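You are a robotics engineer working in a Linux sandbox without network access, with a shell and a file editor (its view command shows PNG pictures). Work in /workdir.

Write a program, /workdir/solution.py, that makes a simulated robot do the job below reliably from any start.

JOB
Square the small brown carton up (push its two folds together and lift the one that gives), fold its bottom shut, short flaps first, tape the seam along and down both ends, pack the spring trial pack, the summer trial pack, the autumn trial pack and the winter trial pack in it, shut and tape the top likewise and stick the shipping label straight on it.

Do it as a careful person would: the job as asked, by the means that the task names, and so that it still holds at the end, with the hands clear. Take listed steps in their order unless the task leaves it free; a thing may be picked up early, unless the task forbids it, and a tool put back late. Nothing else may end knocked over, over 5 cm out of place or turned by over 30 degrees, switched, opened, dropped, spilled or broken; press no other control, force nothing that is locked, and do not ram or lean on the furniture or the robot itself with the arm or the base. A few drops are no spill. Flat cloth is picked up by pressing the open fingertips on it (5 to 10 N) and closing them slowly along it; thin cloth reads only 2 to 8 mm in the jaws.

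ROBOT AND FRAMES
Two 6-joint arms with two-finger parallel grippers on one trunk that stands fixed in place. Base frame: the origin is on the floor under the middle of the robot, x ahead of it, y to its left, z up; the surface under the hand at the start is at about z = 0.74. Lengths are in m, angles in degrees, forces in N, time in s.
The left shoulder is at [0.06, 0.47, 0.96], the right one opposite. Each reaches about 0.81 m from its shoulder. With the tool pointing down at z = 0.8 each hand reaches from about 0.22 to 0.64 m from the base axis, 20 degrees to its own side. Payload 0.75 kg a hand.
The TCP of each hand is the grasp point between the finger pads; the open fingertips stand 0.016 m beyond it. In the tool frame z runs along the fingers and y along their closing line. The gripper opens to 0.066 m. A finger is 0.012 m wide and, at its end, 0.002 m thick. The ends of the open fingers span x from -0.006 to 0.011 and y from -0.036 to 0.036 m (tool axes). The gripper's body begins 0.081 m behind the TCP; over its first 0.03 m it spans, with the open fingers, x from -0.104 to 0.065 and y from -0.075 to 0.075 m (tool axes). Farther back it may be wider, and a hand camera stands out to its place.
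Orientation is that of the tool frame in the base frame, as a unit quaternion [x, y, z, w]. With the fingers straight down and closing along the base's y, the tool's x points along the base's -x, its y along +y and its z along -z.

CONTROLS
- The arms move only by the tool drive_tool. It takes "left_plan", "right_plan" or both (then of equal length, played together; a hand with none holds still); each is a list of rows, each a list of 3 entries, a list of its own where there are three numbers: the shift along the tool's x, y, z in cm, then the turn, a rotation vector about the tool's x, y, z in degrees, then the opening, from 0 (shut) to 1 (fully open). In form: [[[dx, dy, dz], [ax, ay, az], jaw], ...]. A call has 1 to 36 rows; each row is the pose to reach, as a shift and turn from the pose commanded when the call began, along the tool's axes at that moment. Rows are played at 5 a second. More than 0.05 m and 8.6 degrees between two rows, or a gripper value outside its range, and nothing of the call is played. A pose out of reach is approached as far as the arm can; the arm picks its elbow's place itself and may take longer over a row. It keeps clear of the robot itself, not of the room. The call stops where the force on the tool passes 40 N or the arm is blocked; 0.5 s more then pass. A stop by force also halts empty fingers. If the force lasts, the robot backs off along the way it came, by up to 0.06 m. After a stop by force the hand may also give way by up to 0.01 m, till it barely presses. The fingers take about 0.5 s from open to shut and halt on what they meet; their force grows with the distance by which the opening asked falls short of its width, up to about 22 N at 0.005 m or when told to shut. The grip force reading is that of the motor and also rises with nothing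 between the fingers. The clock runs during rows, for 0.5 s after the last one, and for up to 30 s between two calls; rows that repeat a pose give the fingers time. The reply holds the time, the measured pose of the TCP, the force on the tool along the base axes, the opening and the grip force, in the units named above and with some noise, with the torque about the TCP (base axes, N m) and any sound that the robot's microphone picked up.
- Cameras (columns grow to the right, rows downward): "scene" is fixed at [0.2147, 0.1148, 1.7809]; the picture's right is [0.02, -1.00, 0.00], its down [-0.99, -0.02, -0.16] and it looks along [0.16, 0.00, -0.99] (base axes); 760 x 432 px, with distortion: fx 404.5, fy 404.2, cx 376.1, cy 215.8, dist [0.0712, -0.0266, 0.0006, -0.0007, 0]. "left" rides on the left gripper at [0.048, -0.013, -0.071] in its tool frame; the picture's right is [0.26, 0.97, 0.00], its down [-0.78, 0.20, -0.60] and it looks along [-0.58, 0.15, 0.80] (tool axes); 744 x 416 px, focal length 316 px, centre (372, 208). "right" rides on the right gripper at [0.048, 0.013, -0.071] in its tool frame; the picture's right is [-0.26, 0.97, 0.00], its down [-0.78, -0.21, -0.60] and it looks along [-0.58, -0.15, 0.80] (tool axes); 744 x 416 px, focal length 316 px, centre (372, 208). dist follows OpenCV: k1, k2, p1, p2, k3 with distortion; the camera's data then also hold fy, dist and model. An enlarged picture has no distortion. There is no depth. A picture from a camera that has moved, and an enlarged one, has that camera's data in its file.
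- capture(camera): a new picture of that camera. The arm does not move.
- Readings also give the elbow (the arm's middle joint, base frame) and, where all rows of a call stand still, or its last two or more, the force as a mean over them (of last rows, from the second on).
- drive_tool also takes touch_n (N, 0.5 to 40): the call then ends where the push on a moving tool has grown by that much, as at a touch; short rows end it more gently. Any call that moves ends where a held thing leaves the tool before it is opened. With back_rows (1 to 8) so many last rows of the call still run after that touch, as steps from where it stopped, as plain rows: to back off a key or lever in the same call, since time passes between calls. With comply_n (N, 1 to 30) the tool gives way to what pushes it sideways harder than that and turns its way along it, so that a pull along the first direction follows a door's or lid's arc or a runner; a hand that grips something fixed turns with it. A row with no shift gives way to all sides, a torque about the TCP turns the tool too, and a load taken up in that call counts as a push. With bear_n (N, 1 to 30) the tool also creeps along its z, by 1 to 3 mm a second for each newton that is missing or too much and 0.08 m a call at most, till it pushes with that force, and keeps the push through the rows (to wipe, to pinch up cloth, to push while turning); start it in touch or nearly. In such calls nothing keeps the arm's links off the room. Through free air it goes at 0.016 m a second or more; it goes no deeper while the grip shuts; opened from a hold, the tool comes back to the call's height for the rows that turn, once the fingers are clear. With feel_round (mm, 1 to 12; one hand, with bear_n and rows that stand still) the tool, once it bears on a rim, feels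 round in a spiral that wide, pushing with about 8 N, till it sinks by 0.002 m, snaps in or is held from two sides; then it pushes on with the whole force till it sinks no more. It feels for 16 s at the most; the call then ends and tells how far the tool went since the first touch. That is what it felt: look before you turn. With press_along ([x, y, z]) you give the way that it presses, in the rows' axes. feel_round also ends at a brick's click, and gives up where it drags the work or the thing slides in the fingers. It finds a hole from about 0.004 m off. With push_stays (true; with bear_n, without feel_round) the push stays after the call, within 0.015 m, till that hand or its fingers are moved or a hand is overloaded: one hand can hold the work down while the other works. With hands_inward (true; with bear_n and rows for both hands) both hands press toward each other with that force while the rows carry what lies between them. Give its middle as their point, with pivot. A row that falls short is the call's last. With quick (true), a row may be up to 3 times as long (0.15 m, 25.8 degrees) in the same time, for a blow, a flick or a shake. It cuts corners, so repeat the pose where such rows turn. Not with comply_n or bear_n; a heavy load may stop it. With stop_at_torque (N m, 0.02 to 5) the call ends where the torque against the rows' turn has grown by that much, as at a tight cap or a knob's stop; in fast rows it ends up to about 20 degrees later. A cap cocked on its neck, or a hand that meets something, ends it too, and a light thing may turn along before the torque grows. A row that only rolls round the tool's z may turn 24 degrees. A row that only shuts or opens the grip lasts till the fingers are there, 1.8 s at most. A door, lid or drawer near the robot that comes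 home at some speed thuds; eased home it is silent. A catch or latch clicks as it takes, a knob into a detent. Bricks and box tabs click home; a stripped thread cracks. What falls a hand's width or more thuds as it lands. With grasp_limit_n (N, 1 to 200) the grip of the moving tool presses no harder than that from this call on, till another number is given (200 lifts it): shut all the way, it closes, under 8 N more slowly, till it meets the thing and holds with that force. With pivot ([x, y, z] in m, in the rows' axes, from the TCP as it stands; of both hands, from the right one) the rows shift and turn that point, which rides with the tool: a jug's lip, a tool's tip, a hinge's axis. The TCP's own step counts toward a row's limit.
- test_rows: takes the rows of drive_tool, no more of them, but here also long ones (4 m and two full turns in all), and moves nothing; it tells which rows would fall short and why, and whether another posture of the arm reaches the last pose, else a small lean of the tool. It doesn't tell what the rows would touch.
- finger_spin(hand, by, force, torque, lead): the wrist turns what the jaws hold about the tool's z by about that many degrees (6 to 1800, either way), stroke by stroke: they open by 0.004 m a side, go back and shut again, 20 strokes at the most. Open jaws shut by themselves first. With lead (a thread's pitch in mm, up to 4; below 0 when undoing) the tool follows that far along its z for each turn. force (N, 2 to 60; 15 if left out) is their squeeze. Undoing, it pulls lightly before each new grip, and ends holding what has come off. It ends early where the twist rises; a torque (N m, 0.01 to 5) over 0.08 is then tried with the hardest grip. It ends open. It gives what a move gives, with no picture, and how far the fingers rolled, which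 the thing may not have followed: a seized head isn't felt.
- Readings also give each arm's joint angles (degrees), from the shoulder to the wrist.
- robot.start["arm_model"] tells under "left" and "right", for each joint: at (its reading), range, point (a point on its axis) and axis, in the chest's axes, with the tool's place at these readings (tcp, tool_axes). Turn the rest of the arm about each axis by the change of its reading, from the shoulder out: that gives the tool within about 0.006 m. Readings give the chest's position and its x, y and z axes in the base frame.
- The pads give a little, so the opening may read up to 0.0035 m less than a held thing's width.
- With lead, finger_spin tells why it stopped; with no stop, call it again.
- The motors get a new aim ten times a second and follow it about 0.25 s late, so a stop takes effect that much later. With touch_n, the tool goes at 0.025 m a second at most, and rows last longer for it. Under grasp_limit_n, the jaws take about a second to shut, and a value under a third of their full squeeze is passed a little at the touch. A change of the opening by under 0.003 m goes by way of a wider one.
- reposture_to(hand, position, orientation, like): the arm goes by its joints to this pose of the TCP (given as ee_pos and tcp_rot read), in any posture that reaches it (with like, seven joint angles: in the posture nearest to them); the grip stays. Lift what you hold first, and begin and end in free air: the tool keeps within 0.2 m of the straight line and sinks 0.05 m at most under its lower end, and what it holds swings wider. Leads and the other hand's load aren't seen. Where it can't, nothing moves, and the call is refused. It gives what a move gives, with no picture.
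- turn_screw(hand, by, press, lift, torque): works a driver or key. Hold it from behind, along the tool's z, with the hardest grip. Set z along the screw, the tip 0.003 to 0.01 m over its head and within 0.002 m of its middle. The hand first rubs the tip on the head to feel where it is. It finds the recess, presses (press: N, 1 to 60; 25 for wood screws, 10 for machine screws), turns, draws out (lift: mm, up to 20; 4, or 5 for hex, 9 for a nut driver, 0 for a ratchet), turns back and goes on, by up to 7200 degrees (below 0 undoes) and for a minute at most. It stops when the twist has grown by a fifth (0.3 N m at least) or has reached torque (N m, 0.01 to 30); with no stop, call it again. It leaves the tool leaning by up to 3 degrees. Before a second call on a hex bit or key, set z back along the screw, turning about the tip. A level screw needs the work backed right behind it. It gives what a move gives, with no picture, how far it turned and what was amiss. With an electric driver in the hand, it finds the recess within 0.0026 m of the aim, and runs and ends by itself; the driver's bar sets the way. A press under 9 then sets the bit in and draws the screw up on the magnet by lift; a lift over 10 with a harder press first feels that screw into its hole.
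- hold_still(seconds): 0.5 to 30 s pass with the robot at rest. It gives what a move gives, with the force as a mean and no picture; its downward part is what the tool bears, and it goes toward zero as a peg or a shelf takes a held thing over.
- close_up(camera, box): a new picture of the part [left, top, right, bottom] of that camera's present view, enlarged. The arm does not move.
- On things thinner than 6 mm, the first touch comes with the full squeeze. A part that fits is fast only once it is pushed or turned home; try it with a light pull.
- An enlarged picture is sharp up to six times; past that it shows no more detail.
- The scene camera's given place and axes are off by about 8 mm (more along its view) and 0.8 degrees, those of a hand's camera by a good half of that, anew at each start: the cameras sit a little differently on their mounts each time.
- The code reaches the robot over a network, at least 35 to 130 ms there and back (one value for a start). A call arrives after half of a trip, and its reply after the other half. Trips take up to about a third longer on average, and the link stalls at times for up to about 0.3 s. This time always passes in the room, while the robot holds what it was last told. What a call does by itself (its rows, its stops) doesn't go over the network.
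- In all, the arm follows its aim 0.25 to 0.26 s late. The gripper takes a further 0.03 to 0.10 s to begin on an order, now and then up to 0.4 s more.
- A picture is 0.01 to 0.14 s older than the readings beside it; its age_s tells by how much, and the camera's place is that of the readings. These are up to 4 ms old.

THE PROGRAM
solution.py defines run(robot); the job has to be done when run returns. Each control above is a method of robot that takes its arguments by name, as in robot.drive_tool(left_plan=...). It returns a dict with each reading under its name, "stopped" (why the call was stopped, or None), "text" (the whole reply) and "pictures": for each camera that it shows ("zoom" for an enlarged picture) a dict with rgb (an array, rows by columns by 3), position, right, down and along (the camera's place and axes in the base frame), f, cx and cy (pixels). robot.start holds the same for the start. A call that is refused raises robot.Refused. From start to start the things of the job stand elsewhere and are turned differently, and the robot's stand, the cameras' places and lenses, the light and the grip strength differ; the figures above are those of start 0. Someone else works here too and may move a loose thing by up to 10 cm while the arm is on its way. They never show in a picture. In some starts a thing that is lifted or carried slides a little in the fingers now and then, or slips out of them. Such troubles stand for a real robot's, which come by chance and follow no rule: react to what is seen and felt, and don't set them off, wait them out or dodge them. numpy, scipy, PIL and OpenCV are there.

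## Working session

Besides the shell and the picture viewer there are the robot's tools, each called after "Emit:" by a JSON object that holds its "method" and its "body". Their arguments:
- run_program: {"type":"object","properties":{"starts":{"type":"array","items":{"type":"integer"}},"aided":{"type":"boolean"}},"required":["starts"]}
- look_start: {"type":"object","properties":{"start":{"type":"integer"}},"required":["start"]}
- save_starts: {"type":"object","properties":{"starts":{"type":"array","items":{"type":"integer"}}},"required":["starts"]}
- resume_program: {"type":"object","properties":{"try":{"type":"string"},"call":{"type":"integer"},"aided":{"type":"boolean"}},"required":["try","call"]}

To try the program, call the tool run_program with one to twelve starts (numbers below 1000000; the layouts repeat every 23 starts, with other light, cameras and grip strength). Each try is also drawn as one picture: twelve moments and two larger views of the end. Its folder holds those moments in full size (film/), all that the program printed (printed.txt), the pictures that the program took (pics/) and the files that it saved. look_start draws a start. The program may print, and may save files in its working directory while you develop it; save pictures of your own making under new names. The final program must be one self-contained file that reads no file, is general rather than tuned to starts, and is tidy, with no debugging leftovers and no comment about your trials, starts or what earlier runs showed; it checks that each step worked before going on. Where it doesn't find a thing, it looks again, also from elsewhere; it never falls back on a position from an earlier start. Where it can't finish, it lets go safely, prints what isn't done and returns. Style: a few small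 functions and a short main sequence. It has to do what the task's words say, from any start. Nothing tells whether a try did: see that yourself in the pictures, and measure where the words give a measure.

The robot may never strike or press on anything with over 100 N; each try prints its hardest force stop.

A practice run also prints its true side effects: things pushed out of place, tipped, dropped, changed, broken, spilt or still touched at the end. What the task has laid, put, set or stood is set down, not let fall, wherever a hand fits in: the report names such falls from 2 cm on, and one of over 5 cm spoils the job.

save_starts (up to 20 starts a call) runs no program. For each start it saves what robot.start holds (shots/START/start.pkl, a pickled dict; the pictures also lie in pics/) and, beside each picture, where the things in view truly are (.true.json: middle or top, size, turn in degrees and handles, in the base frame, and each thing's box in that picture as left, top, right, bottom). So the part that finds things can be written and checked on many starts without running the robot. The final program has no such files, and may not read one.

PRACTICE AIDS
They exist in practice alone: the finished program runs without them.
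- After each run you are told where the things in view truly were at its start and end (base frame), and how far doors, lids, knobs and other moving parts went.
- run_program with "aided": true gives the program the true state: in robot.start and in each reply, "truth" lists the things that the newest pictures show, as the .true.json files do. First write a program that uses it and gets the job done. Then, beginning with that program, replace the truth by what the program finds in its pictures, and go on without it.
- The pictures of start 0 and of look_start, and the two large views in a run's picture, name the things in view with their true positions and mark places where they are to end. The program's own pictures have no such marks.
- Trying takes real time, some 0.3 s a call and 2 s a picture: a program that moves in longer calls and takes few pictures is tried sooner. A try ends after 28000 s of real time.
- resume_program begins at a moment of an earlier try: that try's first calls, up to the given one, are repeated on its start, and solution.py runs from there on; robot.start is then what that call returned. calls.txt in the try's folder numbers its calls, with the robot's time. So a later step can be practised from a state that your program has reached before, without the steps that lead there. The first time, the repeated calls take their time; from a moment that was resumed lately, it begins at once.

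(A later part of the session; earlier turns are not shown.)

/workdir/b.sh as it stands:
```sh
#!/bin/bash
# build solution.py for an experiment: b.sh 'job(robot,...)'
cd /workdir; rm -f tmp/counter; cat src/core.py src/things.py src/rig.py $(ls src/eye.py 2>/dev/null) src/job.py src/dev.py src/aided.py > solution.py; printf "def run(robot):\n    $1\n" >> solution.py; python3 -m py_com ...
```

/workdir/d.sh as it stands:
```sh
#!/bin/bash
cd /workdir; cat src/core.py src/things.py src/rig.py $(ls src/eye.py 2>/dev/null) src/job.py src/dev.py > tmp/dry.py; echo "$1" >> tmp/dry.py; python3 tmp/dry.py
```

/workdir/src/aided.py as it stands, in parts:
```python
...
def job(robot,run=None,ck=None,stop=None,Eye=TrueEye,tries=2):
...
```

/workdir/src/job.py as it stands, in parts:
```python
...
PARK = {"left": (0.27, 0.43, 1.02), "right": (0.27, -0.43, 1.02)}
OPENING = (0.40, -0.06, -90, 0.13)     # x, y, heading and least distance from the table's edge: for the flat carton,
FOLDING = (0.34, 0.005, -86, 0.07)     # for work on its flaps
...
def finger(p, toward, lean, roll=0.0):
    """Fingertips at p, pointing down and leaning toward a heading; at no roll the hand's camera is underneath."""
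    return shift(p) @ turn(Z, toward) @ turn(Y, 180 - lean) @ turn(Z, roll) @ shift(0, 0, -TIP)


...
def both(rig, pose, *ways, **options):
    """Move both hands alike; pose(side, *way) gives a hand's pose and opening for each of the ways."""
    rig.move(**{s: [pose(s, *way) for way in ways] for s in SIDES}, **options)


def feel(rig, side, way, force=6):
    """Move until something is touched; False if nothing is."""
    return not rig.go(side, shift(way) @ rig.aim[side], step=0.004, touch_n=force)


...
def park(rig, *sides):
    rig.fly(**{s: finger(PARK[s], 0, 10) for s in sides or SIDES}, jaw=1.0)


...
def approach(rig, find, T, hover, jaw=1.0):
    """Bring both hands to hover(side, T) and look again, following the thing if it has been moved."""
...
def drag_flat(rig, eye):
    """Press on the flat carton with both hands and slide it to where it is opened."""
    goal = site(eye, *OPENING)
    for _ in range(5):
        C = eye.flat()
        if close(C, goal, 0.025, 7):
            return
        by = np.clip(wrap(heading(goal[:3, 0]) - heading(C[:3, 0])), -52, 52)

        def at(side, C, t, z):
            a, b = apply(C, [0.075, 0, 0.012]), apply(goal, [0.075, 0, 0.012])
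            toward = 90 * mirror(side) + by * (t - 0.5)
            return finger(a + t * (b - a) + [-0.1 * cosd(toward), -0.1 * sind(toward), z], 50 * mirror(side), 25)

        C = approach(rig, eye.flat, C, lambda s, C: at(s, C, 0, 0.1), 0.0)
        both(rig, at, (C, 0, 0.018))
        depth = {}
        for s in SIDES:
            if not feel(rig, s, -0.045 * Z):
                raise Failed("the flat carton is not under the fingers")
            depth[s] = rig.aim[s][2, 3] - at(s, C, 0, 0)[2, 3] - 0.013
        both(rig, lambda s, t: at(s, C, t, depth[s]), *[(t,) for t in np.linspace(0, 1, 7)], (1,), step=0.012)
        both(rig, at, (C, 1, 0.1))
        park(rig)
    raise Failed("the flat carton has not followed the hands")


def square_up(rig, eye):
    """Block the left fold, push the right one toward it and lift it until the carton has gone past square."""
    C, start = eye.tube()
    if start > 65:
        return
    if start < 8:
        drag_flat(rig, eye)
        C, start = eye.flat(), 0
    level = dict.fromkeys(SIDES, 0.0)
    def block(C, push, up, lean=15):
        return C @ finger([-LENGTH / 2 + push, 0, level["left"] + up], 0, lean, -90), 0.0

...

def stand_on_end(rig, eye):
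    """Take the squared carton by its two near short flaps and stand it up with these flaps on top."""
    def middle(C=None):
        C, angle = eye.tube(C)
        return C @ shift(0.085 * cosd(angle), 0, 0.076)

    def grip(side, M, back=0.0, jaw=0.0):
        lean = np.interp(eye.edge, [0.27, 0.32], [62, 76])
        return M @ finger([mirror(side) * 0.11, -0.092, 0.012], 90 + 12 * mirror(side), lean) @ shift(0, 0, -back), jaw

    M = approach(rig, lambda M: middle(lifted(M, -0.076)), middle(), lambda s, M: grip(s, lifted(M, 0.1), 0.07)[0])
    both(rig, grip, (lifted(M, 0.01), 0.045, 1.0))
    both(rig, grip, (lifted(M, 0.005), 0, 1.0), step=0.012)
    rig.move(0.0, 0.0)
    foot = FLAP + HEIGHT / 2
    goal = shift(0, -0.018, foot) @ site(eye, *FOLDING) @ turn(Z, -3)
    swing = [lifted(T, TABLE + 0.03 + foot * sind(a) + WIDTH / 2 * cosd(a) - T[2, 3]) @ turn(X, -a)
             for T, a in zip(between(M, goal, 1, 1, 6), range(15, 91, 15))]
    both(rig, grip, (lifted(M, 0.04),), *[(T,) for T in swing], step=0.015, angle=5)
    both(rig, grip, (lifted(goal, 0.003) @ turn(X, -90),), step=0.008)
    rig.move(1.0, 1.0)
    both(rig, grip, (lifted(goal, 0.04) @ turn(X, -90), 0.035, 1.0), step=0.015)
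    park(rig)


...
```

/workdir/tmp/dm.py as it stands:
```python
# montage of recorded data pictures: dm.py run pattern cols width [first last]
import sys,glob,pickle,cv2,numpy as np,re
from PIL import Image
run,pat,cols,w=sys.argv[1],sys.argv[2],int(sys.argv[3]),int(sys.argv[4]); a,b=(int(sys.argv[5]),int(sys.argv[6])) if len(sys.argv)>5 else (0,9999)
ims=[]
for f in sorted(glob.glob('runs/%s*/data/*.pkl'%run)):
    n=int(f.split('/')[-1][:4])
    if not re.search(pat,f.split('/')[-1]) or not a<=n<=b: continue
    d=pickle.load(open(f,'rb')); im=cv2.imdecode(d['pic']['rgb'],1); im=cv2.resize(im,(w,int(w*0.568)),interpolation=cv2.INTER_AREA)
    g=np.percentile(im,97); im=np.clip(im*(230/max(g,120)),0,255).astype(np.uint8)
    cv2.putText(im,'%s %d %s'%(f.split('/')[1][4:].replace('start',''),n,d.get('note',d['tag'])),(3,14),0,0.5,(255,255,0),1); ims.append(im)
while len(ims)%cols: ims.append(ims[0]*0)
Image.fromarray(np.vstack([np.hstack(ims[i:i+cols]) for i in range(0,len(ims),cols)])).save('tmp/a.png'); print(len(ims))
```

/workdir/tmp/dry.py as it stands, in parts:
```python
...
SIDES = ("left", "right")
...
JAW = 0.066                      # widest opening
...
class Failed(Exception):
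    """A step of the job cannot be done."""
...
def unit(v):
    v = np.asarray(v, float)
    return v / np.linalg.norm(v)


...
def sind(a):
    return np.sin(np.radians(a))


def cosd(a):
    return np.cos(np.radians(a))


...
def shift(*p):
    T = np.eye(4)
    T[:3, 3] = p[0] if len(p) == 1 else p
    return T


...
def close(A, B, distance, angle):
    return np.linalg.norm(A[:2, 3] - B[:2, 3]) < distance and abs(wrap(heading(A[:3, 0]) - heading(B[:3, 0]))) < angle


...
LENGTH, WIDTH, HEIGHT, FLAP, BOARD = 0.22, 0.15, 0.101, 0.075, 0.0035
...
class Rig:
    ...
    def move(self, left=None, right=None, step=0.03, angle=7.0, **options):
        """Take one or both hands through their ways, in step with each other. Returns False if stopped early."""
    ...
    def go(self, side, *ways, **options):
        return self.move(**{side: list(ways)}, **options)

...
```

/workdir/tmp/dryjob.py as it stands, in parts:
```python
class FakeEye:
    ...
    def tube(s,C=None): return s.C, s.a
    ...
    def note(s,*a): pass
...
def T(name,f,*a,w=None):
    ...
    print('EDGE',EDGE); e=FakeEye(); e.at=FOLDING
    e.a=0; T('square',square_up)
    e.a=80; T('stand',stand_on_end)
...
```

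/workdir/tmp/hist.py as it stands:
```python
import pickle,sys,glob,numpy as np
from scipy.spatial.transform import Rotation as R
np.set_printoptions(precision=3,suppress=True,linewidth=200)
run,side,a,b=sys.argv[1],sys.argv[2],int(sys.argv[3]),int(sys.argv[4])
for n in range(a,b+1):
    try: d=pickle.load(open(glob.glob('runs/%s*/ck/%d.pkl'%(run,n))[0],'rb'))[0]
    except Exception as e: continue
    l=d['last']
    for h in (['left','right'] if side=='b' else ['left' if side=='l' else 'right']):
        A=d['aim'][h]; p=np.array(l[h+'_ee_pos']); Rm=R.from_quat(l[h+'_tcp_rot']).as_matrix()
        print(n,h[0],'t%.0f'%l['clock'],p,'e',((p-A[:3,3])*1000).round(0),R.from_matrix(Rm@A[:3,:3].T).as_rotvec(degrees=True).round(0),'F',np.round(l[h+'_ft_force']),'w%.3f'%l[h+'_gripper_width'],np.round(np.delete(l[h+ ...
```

Emit:
{"method": "run_program", "body": {"starts": [8,10,13,14,6], "aided": true}}

```text
start 8: the program ran to its end; ended at 151 s after 98 calls; force stops 0; side effects: none; picture: runs/074_start8/film.png
truly, at the start (base frame, m): spring trial pack middle [0.454, 0.326, 0.76], turned 140.0 degrees; small brown carton inside top [0.362, -0.111, 0.818], turned -81.0 degrees; summer trial pack middle [0.339, 0.374, 0.76], turned -25.0 degrees; autumn trial pack middle [0.433, 0.16, 0.76], turned 52.0 degrees; winter trial pack middle [0.583, 0.166, 0.76], turned 120.0 degrees; shipping label middle [0.575, 0.329, 0.815], turned -117.0 degrees; small brown carton left bottom flap middle [0.316, -0.083, 0.748], turned to 0.0 degrees (shut 90.0, open 0.0); label feeder middle [0.599, 0.317, 0.777], turned -117.0 degrees; small brown carton front bottom flap middle [0.318, -0.118, 0.742], turned to 0.0 degrees (shut 90.0, open 0.0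); small brown carton left wall middle [0.4, -0.069, 0.748], turned to 2.0 degrees (shut 90.0, open 0.0); small brown carton left top flap middle [0.484, -0.055, 0.748], turned to 0.0 degrees (shut 90.0, open 0.0); small brown carton back bottom flap middle [0.342, -0.266, 0.751], turned to 0.0 degrees (shut 90.0, open 0.0); small brown carton front top flap middle [0.493, -0.089, 0.742], turned to 0.0 degrees (shut 90.0, open 0.0); small brown carton back wall middle [0.43, -0.252, 0.751], turned to 178.0 degrees (shut 90.0, open 0.0); small brown carton back top flap middle [0.518, -0.237, 0.751], turned to 0.0 degrees (shut 90.0, open 0.0)
truly, at the end (base frame, m): small brown carton middle [0.425, -0.067, 0.742], turned -88.0 degrees; spring trial pack middle [0.454, 0.326, 0.76], turned 140.0 degrees; small brown carton inside top [0.38, -0.068, 0.818], turned -88.0 degrees; summer trial pack middle [0.339, 0.374, 0.76], turned -25.0 degrees; autumn trial pack middle [0.345, 0.235, 0.76], turned 88.0 degrees; winter trial pack middle [0.477, 0.432, 0.76], turned 87.0 degrees; shipping label middle [0.575, 0.329, 0.815], turned -117.0 degrees; small brown carton right bottom flap middle [0.345, -0.254, 0.744], turned to -0.1 degrees (shut 90.0, open 0.0); small brown carton back bottom flap middle [0.34, -0.219, 0.751], turned to 0.2 degrees (shut 90.0, open 0.0); small brown carton right wall middle [0.43, -0.252, 0.744], turned to 2.0 degrees (shut 90.0, open 0.0); small brown carton back wall middle [0.429, -0.217, 0.751], turned to 178.0 degrees (shut 90.0, open 0.0); small brown carton right top flap middle [0.515, -0.249, 0.744], turned to -0.0 degrees (shut 90.0, open 0.0); small brown carton back top flap middle [0.518, -0.214, 0.751], turned to 0.2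 degrees (shut 90.0, open 0.0); label feeder middle [0.599, 0.317, 0.777], turned -117.0 degrees; red tape gun middle [0.602, -0.421, 0.769], turned -4.0 degrees
truly, parts that move: small brown carton left bottom flap turns from 90 (shut) to 0 (open) degrees: 0 at the start, 0 to 0 on the way, 0 at the end; small brown carton front bottom flap turns from 90 (shut) to 0 (open) degrees: 0 at the start, 0 to 0.1 on the way, 0.1 at the end; small brown carton left wall turns from 90 (shut) to 0 (open) degrees: 2 at the start, 2 to 2.1 on the way, 2 at the end; small brown carton left top flap turns from 90 (shut) to 0 (open) degrees: 0 at the start, 0 to 0 on the way, 0 at the end; small brown carton back bottom flap turns from 90 (shut) to 0 (open) degrees: 0 at the start, 0 to 0.2 on the way, 0.2 at the end; small brown carton front top flap turns from 90 (shut) to 0 (open) degrees: 0 at the start, 0 to 0.1 on the way, 0 at the end; small brown carton back wall turns from 90 (shut) to 0 (open) degrees: 178 at the start, 177.9 to 178 on the way, 178 at the end; small brown carton back top flap turns from 90 (shut) to 0 (open) degrees: 0 at the start, 0 to 0.2 on the way, 0.2 at the end
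square up: stopped in row 3 (right hand): the arm was blocked; the commanded pose is now the measured one
square up: stopped in row 3 (right hand): the arm was blocked; the commanded pose is now the measured one

start 10: the program ran to its end; ended at 101 s after 65 calls; force stops 2, the hardest at 55 N; side effects: none; picture: runs/074_start10/film.png
truly, at the start (base frame, m): spring trial pack middle [0.246, 0.255, 0.76], turned -58.0 degrees; small brown carton inside top [0.272, -0.116, 0.818], turned -56.0 degrees; summer trial pack middle [0.389, 0.41, 0.76], turned -66.0 degrees; autumn trial pack middle [0.405, 0.235, 0.76], turned -62.0 degrees; winter trial pack middle [0.312, 0.11, 0.76], turned -147.0 degrees; shipping label middle [0.526, 0.193, 0.815], turned -108.0 degrees; small brown carton left wall middle [0.289, -0.062, 0.748], turned to 2.0 degrees (shut 90.0, open 0.0); small brown carton left top flap middle [0.36, -0.015, 0.748], turned to 0.0 degrees (shut 90.0, open 0.0); small brown carton front top flap middle [0.383, -0.042, 0.742], turned to 0.0 degrees (shut 90.0, open 0.0); small brown carton left bottom flap middle [0.218, -0.109, 0.748], turned to 0.0 degrees (shut 90.0, open 0.0); small brown carton front bottom flap middle [0.235, -0.14, 0.742], turned to 0.0 degrees (shut 90.0, open 0.0); small brown carton back wall middle [0.392, -0.216, 0.751], turned to 178.0 degrees (shut 90.0, open 0.0); small brown carton back top flap middle [0.466, -0.167, 0.751], turned to 0.0 degrees (shut 90.0, open 0.0); label feeder middle [0.551, 0.185, 0.777], turned -108.0 degrees; small brown carton back bottom flap middle [0.318, -0.265, 0.751], turned to 0.0 degrees (shut 90.0, open 0.0); small brown carton right wall middle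 [0.411, -0.245, 0.744], turned to 2.0 degrees (shut 90.0, open 0.0)
truly, at the end (base frame, m): small brown carton middle [0.391, -0.064, 0.742], turned -85.0 degrees; spring trial pack middle [0.246, 0.255, 0.76], turned -58.0 degrees; small brown carton inside top [0.346, -0.068, 0.818], turned -85.0 degrees; autumn trial pack middle [0.405, 0.235, 0.76], turned -62.0 degrees; winter trial pack middle [0.531, 0.419, 0.76], turned -91.0 degrees; shipping label middle [0.526, 0.193, 0.815], turned -108.0 degrees; red tape gun middle [0.442, -0.414, 0.769], turned 20.0 degrees; small brown carton right bottom flap middle [0.322, -0.256, 0.744], turned to 0.1 degrees (shut 90.0, open 0.0); small brown carton back bottom flap middle [0.315, -0.221, 0.751], turned to 0.0 degrees (shut 90.0, open 0.0); small brown carton right wall middle [0.407, -0.248, 0.744], turned to 2.0 degrees (shut 90.0, open 0.0); small brown carton back wall middle [0.404, -0.213, 0.751], turned to 178.0 degrees (shut 90.0, open 0.0); small brown carton right top flap middle [0.492, -0.241, 0.744], turned to -0.0 degrees (shut 90.0, open 0.0); small brown carton back top flap middle [0.492, -0.205, 0.751], turned to 0.0 degrees (shut 90.0, open 0.0)
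truly, parts that move: small brown carton left wall turns from 90 (shut) to 0 (open) degrees: 2 at the start, 2 to 2 on the way, 2 at the end; small brown carton left top flap turns from 90 (shut) to 0 (open) degrees: 0 at the start, 0 to 0 on the way, 0 at the end; small brown carton front top flap turns from 90 (shut) to 0 (open) degrees: 0 at the start, 0 to 0.1 on the way, 0.1 at the end; small brown carton left bottom flap turns from 90 (shut) to 0 (open) degrees: 0 at the start, 0 to 0 on the way, 0 at the end; small brown carton front bottom flap turns from 90 (shut) to 0 (open) degrees: 0 at the start, 0 to 0.1 on the way, 0.1 at the end; small brown carton back wall turns from 90 (shut) to 0 (open) degrees: 178 at the start, 178 to 178 on the way, 178 at the end; small brown carton back top flap turns from 90 (shut) to 0 (open) degrees: 0 at the start, 0 to 0 on the way, 0 at the end; small brown carton back bottom flap turns from 90 (shut) to 0 (open) degrees: 0 at the start, 0 to 0 on the way, 0 at the end
square up: stopped in row 4 (right hand): the force on the tool passed its limit at 40 N (the readings are from after the stop); the commanded pose is now the measured one
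square up: stopped in row 4 (right hand): the force on the tool passed its limit at 55 N (the readings are from after the stop); the commanded pose is now the measured one

start 13: the program ran to its end; ended at 217 s after 145 calls; force stops 1, the hardest at 40 N; side effects: none; picture: runs/074_start13/film.png
truly, at the start (base frame, m): spring trial pack middle [0.492, 0.397, 0.76], turned -111.0 degrees; small brown carton inside top [0.477, -0.011, 0.818], turned 170.0 degrees; summer trial pack middle [0.332, 0.201, 0.76], turned -103.0 degrees; autumn trial pack middle [0.311, 0.329, 0.76], turned 144.0 degrees; winter trial pack middle [0.474, 0.22, 0.76], turned -144.0 degrees; shipping label middle [0.613, 0.222, 0.815], turned -72.0 degrees; small brown carton back wall middle [0.321, -0.028, 0.751], turned to 178.0 degrees (shut 90.0, open 0.0); small brown carton back top flap middle [0.306, -0.116, 0.751], turned to 0.0 degrees (shut 90.0, open 0.0); small brown carton back bottom flap middle [0.337, 0.059, 0.751], turned to 0.0 degrees (shut 90.0, open 0.0); small brown carton front top flap middle [0.454, -0.142, 0.742], turned to 0.0 degrees (shut 90.0, open 0.0); small brown carton left wall middle [0.504, -0.061, 0.748], turned to 2.0 degrees (shut 90.0, open 0.0); small brown carton left top flap middle [0.489, -0.144, 0.748], turned to 0.0 degrees (shut 90.0, open 0.0); small brown carton front bottom flap middle [0.484, 0.033, 0.742], turned to 0.0 degrees (shut 90.0, open 0.0); small brown carton left bottom flap middle [0.518, 0.023, 0.748], turned to 0.0 degrees (shut 90.0, open 0.0); label feeder middle [0.637, 0.23, 0.777], turned -72.0 degrees
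truly, at the end (base frame, m): small brown carton middle [0.411, 0.122, 0.742], turned -91.0 degrees; spring trial pack middle [0.492, 0.397, 0.76], turned -111.0 degrees; small brown carton inside top [0.366, 0.123, 0.818], turned -91.0 degrees; summer trial pack middle [0.368, 0.438, 0.76], turned -92.0 degrees; autumn trial pack middle [0.311, 0.329, 0.76], turned 144.0 degrees; winter trial pack middle [0.433, 0.271, 0.76], turned -110.0 degrees; shipping label middle [0.613, 0.222, 0.815], turned -72.0 degrees; red tape gun middle [0.482, -0.491, 0.769], turned 12.0 degrees; small brown carton left bottom flap middle [0.326, 0.158, 0.748], turned to 0.3 degrees (shut 90.0, open 0.0); small brown carton left wall middle [0.411, 0.158, 0.748], turned to 2.0 degrees (shut 90.0, open 0.0); small brown carton front bottom flap middle [0.322, 0.123, 0.742], turned to 0.1 degrees (shut 90.0, open 0.0)
truly, parts that move: small brown carton back wall turns from 90 (shut) to 0 (open) degrees: 178 at the start, 177.8 to 178 on the way, 178 at the end; small brown carton back top flap turns from 90 (shut) to 0 (open) degrees: 0 at the start, 0 to 0.7 on the way, 0.3 at the end; small brown carton back bottom flap turns from 90 (shut) to 0 (open) degrees: 0 at the start, 0 to 0.6 on the way, 0.4 at the end; small brown carton front top flap turns from 90 (shut) to 0 (open) degrees: 0 at the start, 0 to 0.8 on the way, 0.5 at the end; small brown carton left wall turns from 90 (shut) to 0 (open) degrees: 2 at the start, 2 to 2.2 on the way, 2 at the end; small brown carton left top flap turns from 90 (shut) to 0 (open) degrees: 0 at the start, -0.6 to 0.3 on the way, -0.3 at the end; small brown carton front bottom flap turns from 90 (shut) to 0 (open) degrees: 0 at the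 start, -0.1 to 0.1 on the way, 0.1 at the end; small brown carton left bottom flap turns from 90 (shut) to 0 (open) degrees: 0 at the start, 0 to 0.5 on the way, 0.3 at the end
square up: stopped in row 4 (right hand): the force on the tool passed its limit at 40 N (the readings are from after the stop); the commanded pose is now the measured one
square up: the carton has sprung back

start 14: the program ran to its end; ended at 190 s after 132 calls; force stops 0; side effects: none; picture: runs/074_start14/film.png
truly, at the start (base frame, m): small brown carton middle [0.462, -0.097, 0.742], turned -69.0 degrees; spring trial pack middle [0.413, 0.293, 0.76], turned -151.0 degrees; small brown carton inside top [0.42, -0.113, 0.818], turned -69.0 degrees; summer trial pack middle [0.403, 0.133, 0.76], turned -70.0 degrees; autumn trial pack middle [0.547, 0.334, 0.76], turned -167.0 degrees; winter trial pack middle [0.548, 0.189, 0.76], turned -131.0 degrees; shipping label middle [0.674, 0.184, 0.815], turned -108.0 degrees; small brown carton left bottom flap middle [0.37, -0.095, 0.748], turned to 0.0 degrees (shut 90.0, open 0.0); small brown carton left wall middle [0.449, -0.064, 0.748], turned to 2.0 degrees (shut 90.0, open 0.0); small brown carton front bottom flap middle [0.379, -0.129, 0.742], turned to 0.0 degrees (shut 90.0, open 0.0); small brown carton left top flap middle [0.528, -0.033, 0.748], turned to 0.0 degrees (shut 90.0, open 0.0); small brown carton front top flap middle [0.545, -0.065, 0.742], turned to 0.0 degrees (shut 90.0, open 0.0); small brown carton back bottom flap middle [0.433, -0.269, 0.751], turned to 0.0 degrees (shut 90.0, open 0.0); small brown carton back wall middle [0.516, -0.237, 0.751], turned to 178.0 degrees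 (shut 90.0, open 0.0); small brown carton back top flap middle [0.598, -0.205, 0.751], turned to 0.0 degrees (shut 90.0, open 0.0); label feeder middle [0.699, 0.175, 0.777], turned -108.0 degrees
truly, at the end (base frame, m): small brown carton middle [0.461, 0.125, 0.742], turned -91.0 degrees; spring trial pack middle [0.413, 0.293, 0.76], turned -152.0 degrees; small brown carton inside top [0.416, 0.126, 0.819], turned -91.0 degrees; summer trial pack middle [0.425, 0.42, 0.76], turned -89.0 degrees; autumn trial pack middle [0.547, 0.334, 0.76], turned -167.0 degrees; winter trial pack middle [0.553, 0.441, 0.76], turned -89.0 degrees; shipping label middle [0.674, 0.184, 0.815], turned -108.0 degrees; red tape gun middle [0.512, -0.476, 0.769], turned -7.0 degrees; small brown carton left bottom flap middle [0.377, 0.162, 0.748], turned to 0.2 degrees (shut 90.0, open 0.0); small brown carton front bottom flap middle [0.372, 0.127, 0.742], turned to 0.0 degrees (shut 90.0, open 0.0); small brown carton left wall middle [0.462, 0.161, 0.748], turned to 2.0 degrees (shut 90.0, open 0.0)
truly, parts that move: small brown carton left bottom flap turns from 90 (shut) to 0 (open) degrees: 0 at the start, 0 to 0.3 on the way, 0.2 at the end; small brown carton left wall turns from 90 (shut) to 0 (open) degrees: 2 at the start, 2 to 2.3 on the way, 2 at the end; small brown carton front bottom flap turns from 90 (shut) to 0 (open) degrees: 0 at the start, 0 to 0.1 on the way, 0 at the end; small brown carton left top flap turns from 90 (shut) to 0 (open) degrees: 0 at the start, 0 to 0.5 on the way, 0.3 at the end; small brown carton front top flap turns from 90 (shut) to 0 (open) degrees: 0 at the start, -0.1 to 0.1 on the way, -0.1 at the end; small brown carton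 back bottom flap turns from 90 (shut) to 0 (open) degrees: 0 at the start, 0 to 0.4 on the way, 0.4 at the end; small brown carton back wall turns from 90 (shut) to 0 (open) degrees: 178 at the start, 177.7 to 178 on the way, 178 at the end; small brown carton back top flap turns from 90 (shut) to 0 (open) degrees: 0 at the start, 0 to 0.6 on the way, 0.4 at the end
square up: the carton has sprung back
square up: the carton has sprung back

start 6: the program ran to its end; ended at 210 s after 146 calls; force stops 0; side effects: none; picture: runs/074_start6/film.png
truly, at the start (base frame, m): spring trial pack middle [0.427, 0.173, 0.76], turned -177.0 degrees; small brown carton inside top [0.343, -0.099, 0.818], turned -74.0 degrees; summer trial pack middle [0.408, 0.336, 0.76], turned 13.0 degrees; autumn trial pack middle [0.638, 0.08, 0.76], turned 27.0 degrees; winter trial pack middle [0.313, 0.116, 0.76], turned -51.0 degrees; shipping label middle [0.603, 0.214, 0.815], turned -80.0 degrees; small brown carton left wall middle [0.376, -0.053, 0.748], turned to 2.0 degrees (shut 90.0, open 0.0); small brown carton left bottom flap middle [0.294, -0.077, 0.748], turned to 0.0 degrees (shut 90.0, open 0.0); small brown carton front bottom flap middle [0.301, -0.112, 0.742], turned to 0.0 degrees (shut 90.0, open 0.0); small brown carton left top flap middle [0.457, -0.029, 0.748], turned to 0.0 degrees (shut 90.0, open 0.0); small brown carton front top flap middle [0.471, -0.062, 0.742], turned to 0.0 degrees (shut 90.0, open 0.0); label feeder middle [0.628, 0.219, 0.777], turned -80.0 degrees; small brown carton back wall middle [0.428, -0.231, 0.751], turned to 178.0 degrees (shut 90.0, open 0.0); small brown carton back bottom flap middle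 [0.343, -0.256, 0.751], turned to 0.0 degrees (shut 90.0, open 0.0); small brown carton back top flap middle [0.513, -0.206, 0.751], turned to 0.0 degrees (shut 90.0, open 0.0)
truly, at the end (base frame, m): small brown carton middle [0.402, -0.096, 0.742], turned -87.0 degrees; spring trial pack middle [0.291, 0.339, 0.76], turned -121.0 degrees; small brown carton inside top [0.357, -0.098, 0.818], turned -87.0 degrees; summer trial pack middle [0.408, 0.336, 0.76], turned 13.0 degrees; autumn trial pack middle [0.509, 0.407, 0.76], turned -31.0 degrees; winter trial pack middle [0.33, 0.439, 0.76], turned 89.0 degrees; shipping label middle [0.603, 0.214, 0.815], turned -80.0 degrees; small brown carton back bottom flap middle [0.322, -0.25, 0.751], turned to 0.0 degrees (shut 90.0, open 0.0); red tape gun middle [0.463, -0.438, 0.769], turned -3.0 degrees; small brown carton right wall middle [0.412, -0.281, 0.744], turned to 2.0 degrees (shut 90.0, open 0.0); small brown carton back wall middle [0.41, -0.245, 0.751], turned to 178.0 degrees (shut 90.0, open 0.0); small brown carton back top flap middle [0.499, -0.24, 0.751], turned to 0.0 degrees (shut 90.0, open 0.0); small brown carton front bottom flap middle [0.313, -0.101, 0.742], turned to 0.1 degrees (shut 90.0, open 0.0)
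truly, parts that move: small brown carton left wall turns from 90 (shut) to 0 (open) degrees: 2 at the start, 2 to 2 on the way, 2 at the end; small brown carton left bottom flap turns from 90 (shut) to 0 (open) degrees: 0 at the start, 0 to 0 on the way, 0 at the end; small brown carton front bottom flap turns from 90 (shut) to 0 (open) degrees: 0 at the start, 0 to 0.1 on the way, 0.1 at the end; small brown carton left top flap turns from 90 (shut) to 0 (open) degrees: 0 at the start, 0 to 0 on the way, 0 at the end; small brown carton front top flap turns from 90 (shut) to 0 (open) degrees: 0 at the start, 0 to 0.1 on the way, 0.1 at the end; small brown carton back wall turns from 90 (shut) to 0 (open) degrees: 178 at the start, 178 to 178 on the way, 178 at the end; small brown carton back bottom flap turns from 90 (shut) to 0 (open) degrees: 0 at the start, 0 to 0 on the way, 0 at the end; small brown carton back top flap turns from 90 (shut) to 0 (open) degrees: 0 at the start, 0 to 0 on the way, 0 at the end
square up: the carton has sprung back
square up: the carton has sprung back
```

```bash
cd /workdir; for s in 14 6; do echo "== $s"; sed -n '/== 4/,$p' runs/074_start$s/log.txt | cut -c1-100 | head -18; done; python3 tmp/hist.py 074_start10 r 44 54 | cut -c1-130 | uniq -f3; python3 tmp/dm.py 074_start14 note 4 340 0 100
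```

```text
== 14
== 4 squaring the carton up
  tube [ 0.462 -0.097] -69 2
  tube [ 0.462 -0.097] -69 2
  tube [ 0.462 -0.097] -69 2
  tube [ 0.447 -0.067] -84 2
  tube [ 0.447 -0.067] -84 2
  tube [ 0.447 -0.067] -84 2
    0.0 2 [ 0.459 -0.07 ] -85 [-8 16  5] [ -1 -11   0]
    10.0 2 [ 0.46  -0.069] -85 [-8 16  3] [  0 -12  -4]
    20.0 2 [ 0.463 -0.069] -85 [-1 12 12] [  0 -16  -3]
    30.0 2 [ 0.462 -0.07 ] -86 [6 1 2] [ 0 -5 -2]
    45.0 2 [ 0.46  -0.067] -85 [7 1 1] [ 0 -6 -2]
    60.0 2 [ 0.462 -0.06 ] -84 [3 5 2] [  0 -11   2]
    72.0 2 [ 0.466 -0.052] -84 [3 7 2] [  1 -13   3]
    83.0 2 [ 0.471 -0.044] -85 [ 3 11  4] [  0 -16   7]
    84 2 [0.439 0.02 ] -82 [ 4 -2 -3] [-4 -2  0]
    140 2 [0.435 0.128] -84 [ 4 -2 -2] [-5 -4  1]
  tube [0.436 0.111] -84 2
== 6
== 4 squaring the carton up
  tube [ 0.386 -0.087] -74 2
  tube [ 0.386 -0.087] -74 2
  tube [ 0.386 -0.087] -74 2
  tube [ 0.4   -0.067] -84 2
  tube [ 0.4   -0.067] -84 2
  tube [ 0.4   -0.067] -84 2
    0.0 2 [ 0.404 -0.093] -85 [-4  5  0] [-2 -1  0]
    10.0 2 [ 0.404 -0.093] -85 [-2  5  1] [-1  0 -3]
    20.0 2 [ 0.404 -0.095] -85 [ 3 -1  6] [ 0  0 -4]
    30.0 2 [ 0.404 -0.095] -85 [ 4 -4  3] [ 0  0 -4]
    45.0 2 [ 0.404 -0.095] -85 [ 5 -6  1] [ 0 -1 -4]
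    60.0 2 [ 0.404 -0.095] -85 [ 3 -5  2] [-1  1 -3]
    72.0 2 [ 0.404 -0.095] -85 [ 4 -5  0] [-2  0 -4]
    83.0 2 [ 0.404 -0.095] -85 [ 3 -7  1] [-2 -2 -1]
    84 2 [ 0.404 -0.095] -85 [ 4 -4 -2] [-4 -1  0]
    140 2 [ 0.404 -0.095] -85 [ 3 -2 -3] [-4 -3  1]
  tube [ 0.404 -0.095] -85 2
44 r t70 [ 0.265 -0.428  1.029] e [-2.  2. -7.] [ 2. -1.  0.] F [ 2. -1.  1.] w0.066 [ 11 -36 128   0  77  12] 
46 r t74 [ 0.412 -0.383  0.866] e [-7.  7. -4.] [ 2.  0. -0.] F [-4.  0.  1.] w0.066 [ -3  15 116  38  60 -30] 
48 r t76 [ 0.418 -0.356  0.831] e [0. 0. 0.] [0. 0. 0.] F [-1.  0.  3.] w0.066 [  1  20 117  43  52 -34] stopped in row 4 (right h
49 r t77 [ 0.418 -0.356  0.831] e [ 0. -0.  0.] [-0. -0.  0.] F [-0.  1.  2.] w0.066 [  1  20 117  43  52 -34] 
50 r t78 [ 0.413 -0.384  0.865] e [-6. -1. -8.] [ 0.  1. -0.] F [ 0.  0. -2.] w0.066 [ -3  16 116  38  60 -31] 
51 r t82 [ 0.417 -0.385  1.021] e [-1. -2. -9.] [ 0.  1. -0.] F [-0. -0. -2.] w0.066 [ -4   3 100  33  83 -14] 
52 r t85 [ 0.267 -0.43   1.035] e [ 0.  0. -1.] [ 0.  0. -0.] F [2. 0. 2.] w0.066 [ 13 -34 126  -2  79  13] 
12
```

View /workdir/tmp/a.png

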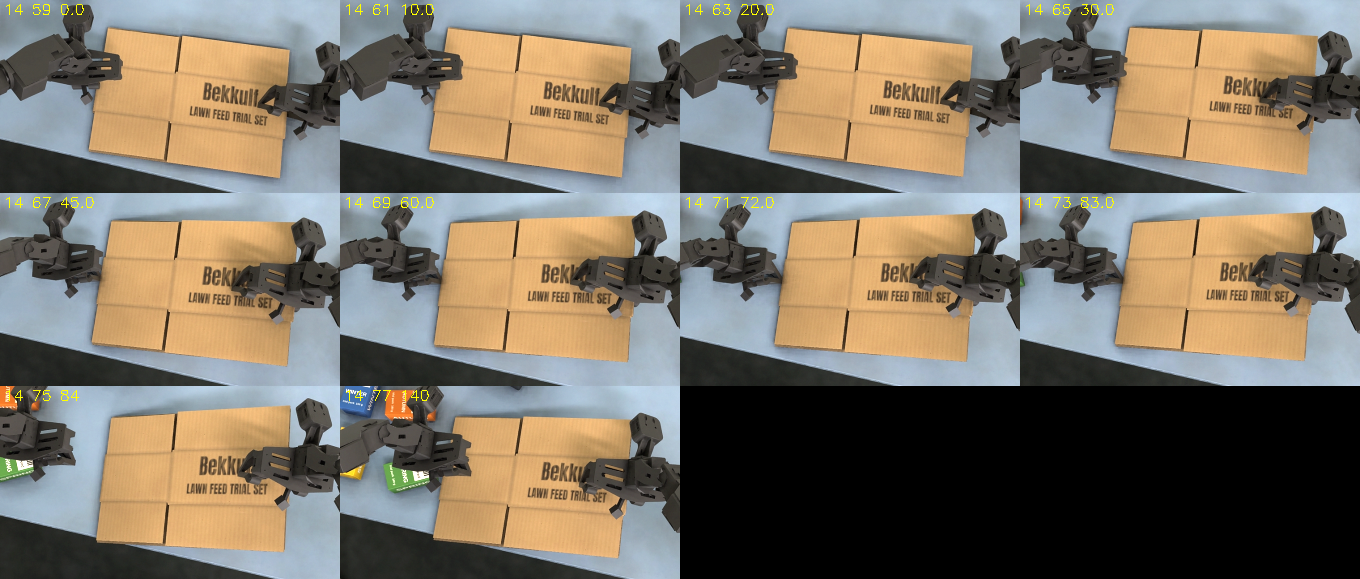

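```bash
cd /workdir && python3 - <<'EOF'
s=open('src/job.py').read()
def rep(a,b,new):
    global s
    i=s.index(a); j=s.index(b,i); s=s[:i]+new+s[j:]
rep('def square_up','def stand_on_end','''def block(C, push, z, lean=15):
    """The shut left hand at the left fold; it aims a little toward the robot, as a push deflects it the other way."""
    return C @ finger([push - LENGTH / 2, -0.7 * max(push, 0), z], 0, lean, -90), 0.0


def table_level(rig, side, T):
    """By how much a hand has to aim higher than T to just touch the table."""
    if not feel(rig, side, -0.045 * Z):
        raise Failed("the table is not under the fingers")
    return rig.aim[side][2, 3] - T[2, 3]


def push_folds(rig, eye):
    """Push the two folds together and lift the right one, which gives; the carton then stays a little open."""
    def lift(C, angle, push, z, lean=8):
        fold = np.array([LENGTH / 2 + WIDTH * cosd(angle), 0, WIDTH * sind(angle)])
        return C @ finger(fold - push * unit(fold + LENGTH / 2 * X) + [0, -0.3 * max(push, 0), z], 180, lean, 90), 0.0

    def beside(side, C, z):
        return block(C, -0.022, z) if side == "left" else lift(C, 0, -0.022, z)

    C = approach(rig, eye.flat, drag_flat(rig, eye), lambda s, C: beside(s, C, 0.1)[0], 0.0)
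    both(rig, beside, (C, 0.02))
    left, right = (table_level(rig, s, beside(s, C, 0)[0]) for s in SIDES)
    for angle, push, up, lean, press, rise in ((0, 0.022, 0.004, 15, 0.034, 0.007), (10, 0.024, 0.007, 15, 0.039, 0.003),
                                               (20, 0.024, 0.007, 15, 0.041, -0.001), (30, 0.022, 0.006, 28, 0.037, -0.005),
                                               (45, 0.015, 0.003, 35, 0.025, -0.005), (60, 0.012, 0.002, 39, 0.02, -0.007),
                                               (76, 0.01, 0.002, 42, 0.013, -0.009), (50, 0.004, 0.002, 42, 0, -0.012)):
        rig.move(block(C, push, left + up, lean), lift(C, angle, press, right + rise), step=0.008, angle=4); eye.note(angle)
    rig.go("right", lift(C, 25, -0.012, -0.008), lift(C, 25, -0.035, 0), step=0.012)
    rig.move(block(C, -0.05, 0.11, 25), lift(C, 25, -0.035, 0.08), step=0.02)
    park(rig)


def overbend(rig, eye, C, start):
    """Raise the right fold between the open fingers and, bearing down on it, swing the carton well past square."""
    def astride(C, angle, push, drop):
        steep = max(angle, 60)
        u = LENGTH / 2 + WIDTH * cosd(angle) - min(drop, 0.027) * cosd(steep) / sind(steep)
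        return C @ finger([u - push, 0, max(0.025, WIDTH * sind(angle) - drop)], 180, 30, 90) @ shift(0, JAW / 2, 0), 1.0

    def beside(side, C, z):
        return block(C, -0.022, z, 30) if side == "left" else astride(C, start, -0.035, 0.045 - z)

    C = approach(rig, lambda C: eye.tube(C)[0], C, lambda s, C: beside(s, C, 0.1)[0])
    both(rig, beside, (C, 0.02))
    level = table_level(rig, "left", beside("left", C, 0)[0]) + 0.002
    for angle, push, drop in ((start, 0.012, 0.025), (45, 0.016, 0.027), (60, 0.016, 0.032), (72, 0.014, 0.036), (83, 0.009, 0.04)):
        if angle >= start:
            rig.move(block(C, 0.008, level, 42), astride(C, angle, push, drop), step=0.008); eye.note(angle)
    rig.go("left", block(C, -0.04, 0.015, 42), block(C, -0.12, 0.11, 30), step=0.015); eye.note(84)
    rig.go("right", *[astride(C, angle, 0.005, 0.041) for angle in (95, 110, 125, 140)], step=0.008); eye.note(140)
    rig.go("right", *[astride(C, *way) for way in ((120, 0, 0.027), (100, -0.005, 0.02), (80, -0.015, 0.01), (80, -0.03, -0.05))], step=0.012)
    park(rig)


def square_up(rig, eye):
    if eye.tube()[1] < 12:
        push_folds(rig, eye)
    C, angle = eye.tube()
    if 12 <= angle < 65:
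        overbend(rig, eye, C, angle)
    if eye.tube(C)[1] < 65:
        raise Failed("the carton has sprung back")


''')
s=s.replace('''        if close(C, goal, 0.025, 7):
            return
''','''        if close(C, goal, 0.025, 7):
            return C
''').replace("OPENING = (0.40, -0.06,","OPENING = (0.40, -0.05,")
open('src/job.py','w').write(s)
t=open('tmp/dryjob.py').read()
t=t.replace("e.a=0; T('square',square_up)","e.a=0; T('square',square_up); e.a=28; T('over',square_up)")
open('tmp/dryjob.py','w').write(t)
EOF
./d.sh "EDGES=(0.2,0.32); SHOW=()
$(cat tmp/dryjob.py)" | grep -E "^(sq|over|stand|  LIM)" | cut -c1-100; ./b.sh 'job(robot)'
```

```text
square l: m25 f8 e81 r: m43 f5 e98 t27 ['FAILED the carton has sprung back']
over l: m27 f5 e97 r: m35 f4 e90 t27 ['FAILED the carton has sprung back']
stand l: m14 f8 e45 r: m14 f11 e50 t19 []
square l: m19 f7 e69 r: m37 f6 e87 t26 ['FAILED the carton has sprung back']
over l: m22 f8 e85 r: m29 f6 e78 t27 ['FAILED the carton has sprung back']
stand l: m21 f8 e43 r: m5 f12 e49 t19 []
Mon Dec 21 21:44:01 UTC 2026
```

Emit:
{"method": "run_program", "body": {"starts": [8,10,14], "aided": true}}

```text
start 8: the program ran to its end; ended at 146 s after 93 calls; force stops 0; side effects: none; picture: runs/075_start8/film.png
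truly, at the start (base frame, m): spring trial pack middle [0.454, 0.326, 0.76], turned 140.0 degrees; small brown carton inside top [0.362, -0.111, 0.818], turned -81.0 degrees; summer trial pack middle [0.339, 0.374, 0.76], turned -25.0 degrees; autumn trial pack middle [0.433, 0.16, 0.76], turned 52.0 degrees; winter trial pack middle [0.583, 0.166, 0.76], turned 120.0 degrees; shipping label middle [0.575, 0.329, 0.815], turned -117.0 degrees; small brown carton left bottom flap middle [0.316, -0.083, 0.748], turned to 0.0 degrees (shut 90.0, open 0.0); label feeder middle [0.599, 0.317, 0.777], turned -117.0 degrees; small brown carton front bottom flap middle [0.318, -0.118, 0.742], turned to 0.0 degrees (shut 90.0, open 0.0); small brown carton left wall middle [0.4, -0.069, 0.748], turned to 2.0 degrees (shut 90.0, open 0.0); small brown carton left top flap middle [0.484, -0.055, 0.748], turned to 0.0 degrees (shut 90.0, open 0.0); small brown carton back bottom flap middle [0.342, -0.266, 0.751], turned to 0.0 degrees (shut 90.0, open 0.0); small brown carton front top flap middle [0.493, -0.089, 0.742], turned to 0.0 degrees (shut 90.0, open 0.0); small brown carton back wall middle [0.43, -0.252, 0.751], turned to 178.0 degrees (shut 90.0, open 0.0); small brown carton back top flap middle [0.518, -0.237, 0.751], turned to 0.0 degrees (shut 90.0, open 0.0)
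truly, at the end (base frame, m): small brown carton middle [0.41, -0.063, 0.742], turned -87.0 degrees; spring trial pack middle [0.454, 0.326, 0.76], turned 140.0 degrees; small brown carton inside top [0.365, -0.066, 0.818], turned -87.0 degrees; summer trial pack middle [0.339, 0.374, 0.76], turned -25.0 degrees; autumn trial pack middle [0.35, 0.234, 0.76], turned 89.0 degrees; winter trial pack middle [0.474, 0.431, 0.76], turned 88.0 degrees; shipping label middle [0.575, 0.329, 0.815], turned -117.0 degrees; small brown carton right bottom flap middle [0.336, -0.253, 0.744], turned to -0.1 degrees (shut 90.0, open 0.0); small brown carton back bottom flap middle [0.33, -0.218, 0.751], turned to 0.2 degrees (shut 90.0, open 0.0); small brown carton right wall middle [0.421, -0.248, 0.744], turned to 2.0 degrees (shut 90.0, open 0.0); small brown carton back wall middle [0.418, -0.213, 0.751], turned to 178.0 degrees (shut 90.0, open 0.0); small brown carton back top flap middle [0.507, -0.208, 0.751], turned to 0.2 degrees (shut 90.0, open 0.0); label feeder middle [0.599, 0.317, 0.777], turned -117.0 degrees; red tape gun middle [0.602, -0.421, 0.769], turned -4.0 degrees
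truly, parts that move: small brown carton left bottom flap turns from 90 (shut) to 0 (open) degrees: 0 at the start, 0 to 0 on the way, 0 at the end; small brown carton front bottom flap turns from 90 (shut) to 0 (open) degrees: 0 at the start, 0 to 0.1 on the way, 0 at the end; small brown carton left wall turns from 90 (shut) to 0 (open) degrees: 2 at the start, 2 to 2 on the way, 2 at the end; small brown carton left top flap turns from 90 (shut) to 0 (open) degrees: 0 at the start, 0 to 0 on the way, 0 at the end; small brown carton back bottom flap turns from 90 (shut) to 0 (open) degrees: 0 at the start, 0 to 0.2 on the way, 0.2 at the end; small brown carton front top flap turns from 90 (shut) to 0 (open) degrees: 0 at the start, 0 to 0.1 on the way, 0 at the end; small brown carton back wall turns from 90 (shut) to 0 (open) degrees: 178 at the start, 178 to 178 on the way, 178 at the end; small brown carton back top flap turns from 90 (shut) to 0 (open) degrees: 0 at the start, 0 to 0.2 on the way, 0.2 at the end
square up: stopped in row 3 (right hand): the arm was blocked; the commanded pose is now the measured one
square up: stopped in row 3 (right hand): the arm was blocked; the commanded pose is now the measured one

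start 10: the program ran to its end; ended at 152 s after 104 calls; force stops 0; side effects: none; picture: runs/075_start10/film.png
truly, at the start (base frame, m): spring trial pack middle [0.246, 0.255, 0.76], turned -58.0 degrees; small brown carton inside top [0.272, -0.116, 0.818], turned -56.0 degrees; summer trial pack middle [0.389, 0.41, 0.76], turned -66.0 degrees; autumn trial pack middle [0.405, 0.235, 0.76], turned -62.0 degrees; winter trial pack middle [0.312, 0.11, 0.76], turned -147.0 degrees; shipping label middle [0.526, 0.193, 0.815], turned -108.0 degrees; small brown carton left wall middle [0.289, -0.062, 0.748], turned to 2.0 degrees (shut 90.0, open 0.0); small brown carton left top flap middle [0.36, -0.015, 0.748], turned to 0.0 degrees (shut 90.0, open 0.0); small brown carton front top flap middle [0.383, -0.042, 0.742], turned to 0.0 degrees (shut 90.0, open 0.0); small brown carton left bottom flap middle [0.218, -0.109, 0.748], turned to 0.0 degrees (shut 90.0, open 0.0); small brown carton front bottom flap middle [0.235, -0.14, 0.742], turned to 0.0 degrees (shut 90.0, open 0.0); small brown carton back wall middle [0.392, -0.216, 0.751], turned to 178.0 degrees (shut 90.0, open 0.0); small brown carton back top flap middle [0.466, -0.167, 0.751], turned to 0.0 degrees (shut 90.0, open 0.0); label feeder middle [0.551, 0.185, 0.777], turned -108.0 degrees; small brown carton back bottom flap middle [0.318, -0.265, 0.751], turned to 0.0 degrees (shut 90.0, open 0.0); small brown carton right wall middle [0.411, -0.245, 0.744], turned to 2.0 degrees (shut 90.0, open 0.0)
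truly, at the end (base frame, m): spring trial pack middle [0.246, 0.255, 0.76], turned -58.0 degrees; small brown carton inside top [0.354, -0.066, 0.818], turned -85.0 degrees; autumn trial pack middle [0.405, 0.235, 0.76], turned -62.0 degrees; winter trial pack middle [0.533, 0.42, 0.76], turned -90.0 degrees; shipping label middle [0.526, 0.193, 0.815], turned -108.0 degrees; red tape gun middle [0.429, -0.422, 0.769], turned 23.0 degrees; small brown carton right bottom flap middle [0.329, -0.253, 0.744], turned to 0.0 degrees (shut 90.0, open 0.0); small brown carton back bottom flap middle [0.322, -0.219, 0.751], turned to 0.1 degrees (shut 90.0, open 0.0); small brown carton right wall middle [0.414, -0.246, 0.744], turned to 2.0 degrees (shut 90.0, open 0.0); small brown carton back wall middle [0.411, -0.211, 0.751], turned to 178.0 degrees (shut 90.0, open 0.0); small brown carton right top flap middle [0.498, -0.239, 0.744], turned to -0.0 degrees (shut 90.0, open 0.0); small brown carton back top flap middle [0.499, -0.204, 0.751], turned to 0.1 degrees (shut 90.0, open 0.0)
truly, parts that move: small brown carton left wall turns from 90 (shut) to 0 (open) degrees: 2 at the start, 2 to 2 on the way, 2 at the end; small brown carton left top flap turns from 90 (shut) to 0 (open) degrees: 0 at the start, 0 to 0 on the way, 0 at the end; small brown carton front top flap turns from 90 (shut) to 0 (open) degrees: 0 at the start, 0 to 0.1 on the way, 0.1 at the end; small brown carton left bottom flap turns from 90 (shut) to 0 (open) degrees: 0 at the start, 0 to 0 on the way, 0 at the end; small brown carton front bottom flap turns from 90 (shut) to 0 (open) degrees: 0 at the start, 0 to 0.1 on the way, 0.1 at the end; small brown carton back wall turns from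 90 (shut) to 0 (open) degrees: 178 at the start, 178 to 178 on the way, 178 at the end; small brown carton back top flap turns from 90 (shut) to 0 (open) degrees: 0 at the start, 0 to 0.1 on the way, 0.1 at the end; small brown carton back bottom flap turns from 90 (shut) to 0 (open) degrees: 0 at the start, 0 to 0.1 on the way, 0.1 at the end
set aside: the winter pack is not between the fingers
square up: stopped in row 3 (right hand): the arm was blocked (hand on something outside); the commanded pose is now the measured one
square up: the carton has sprung back

start 14: the program ran to its end; ended at 164 s after 104 calls; force stops 0; side effects: none; picture: runs/075_start14/film.png
truly, at the start (base frame, m): small brown carton middle [0.462, -0.097, 0.742], turned -69.0 degrees; spring trial pack middle [0.413, 0.293, 0.76], turned -151.0 degrees; small brown carton inside top [0.42, -0.113, 0.818], turned -69.0 degrees; summer trial pack middle [0.403, 0.133, 0.76], turned -70.0 degrees; autumn trial pack middle [0.547, 0.334, 0.76], turned -167.0 degrees; winter trial pack middle [0.548, 0.189, 0.76], turned -131.0 degrees; shipping label middle [0.674, 0.184, 0.815], turned -108.0 degrees; small brown carton left bottom flap middle [0.37, -0.095, 0.748], turned to 0.0 degrees (shut 90.0, open 0.0); small brown carton left wall middle [0.449, -0.064, 0.748], turned to 2.0 degrees (shut 90.0, open 0.0); small brown carton front bottom flap middle [0.379, -0.129, 0.742], turned to 0.0 degrees (shut 90.0, open 0.0); small brown carton left top flap middle [0.528, -0.033, 0.748], turned to 0.0 degrees (shut 90.0, open 0.0); small brown carton front top flap middle [0.545, -0.065, 0.742], turned to 0.0 degrees (shut 90.0, open 0.0); small brown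 carton back bottom flap middle [0.433, -0.269, 0.751], turned to 0.0 degrees (shut 90.0, open 0.0); small brown carton back wall middle [0.516, -0.237, 0.751], turned to 178.0 degrees (shut 90.0, open 0.0); small brown carton back top flap middle [0.598, -0.205, 0.751], turned to 0.0 degrees (shut 90.0, open 0.0); label feeder middle [0.699, 0.175, 0.777], turned -108.0 degrees
truly, at the end (base frame, m): small brown carton middle [0.473, -0.054, 0.742], turned -89.0 degrees; spring trial pack middle [0.413, 0.293, 0.76], turned -151.0 degrees; small brown carton inside top [0.428, -0.055, 0.818], turned -89.0 degrees; summer trial pack middle [0.426, 0.419, 0.76], turned -89.0 degrees; autumn trial pack middle [0.547, 0.334, 0.76], turned -167.0 degrees; winter trial pack middle [0.555, 0.44, 0.76], turned -89.0 degrees; shipping label middle [0.674, 0.184, 0.815], turned -108.0 degrees; small brown carton right bottom flap middle [0.392, -0.241, 0.744], turned to 0.0 degrees (shut 90.0, open 0.0); small brown carton back bottom flap middle [0.387, -0.206, 0.751], turned to 0.4 degrees (shut 90.0, open 0.0); red tape gun middle [0.512, -0.476, 0.769], turned -7.0 degrees; small brown carton back wall middle [0.476, -0.204, 0.751], turned to 178.0 degrees (shut 90.0, open 0.0)
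truly, parts that move: small brown carton left bottom flap turns from 90 (shut) to 0 (open) degrees: 0 at the start, 0 to 0.3 on the way, 0.3 at the end; small brown carton left wall turns from 90 (shut) to 0 (open) degrees: 2 at the start, 2 to 2.2 on the way, 2 at the end; small brown carton front bottom flap turns from 90 (shut) to 0 (open) degrees: 0 at the start, 0 to 0.3 on the way, 0.1 at the end; small brown carton left top flap turns from 90 (shut) to 0 (open) degrees: 0 at the start, 0 to 0.3 on the way, 0.3 at the end; small brown carton front top flap turns from 90 (shut) to 0 (open) degrees: 0 at the start, 0 to 0.2 on the way, 0 at the end; small brown carton back bottom flap turns from 90 (shut) to 0 (open) degrees: 0 at the start, 0 to 0.4 on the way, 0.4 at the end; small brown carton back wall turns from 90 (shut) to 0 (open) degrees: 178 at the start, 177.8 to 178 on the way, 178 at the end; small brown carton back top flap turns from 90 (shut) to 0 (open) degrees: 0 at the start, 0 to 0.5 on the way, 0.4 at the end
square up: stopped in row 5 (right hand): the arm was blocked (hand on something outside); the commanded pose is now the measured one
square up: stopped in row 5 (right hand): the arm was blocked (hand on something outside); the commanded pose is now the measured one
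```

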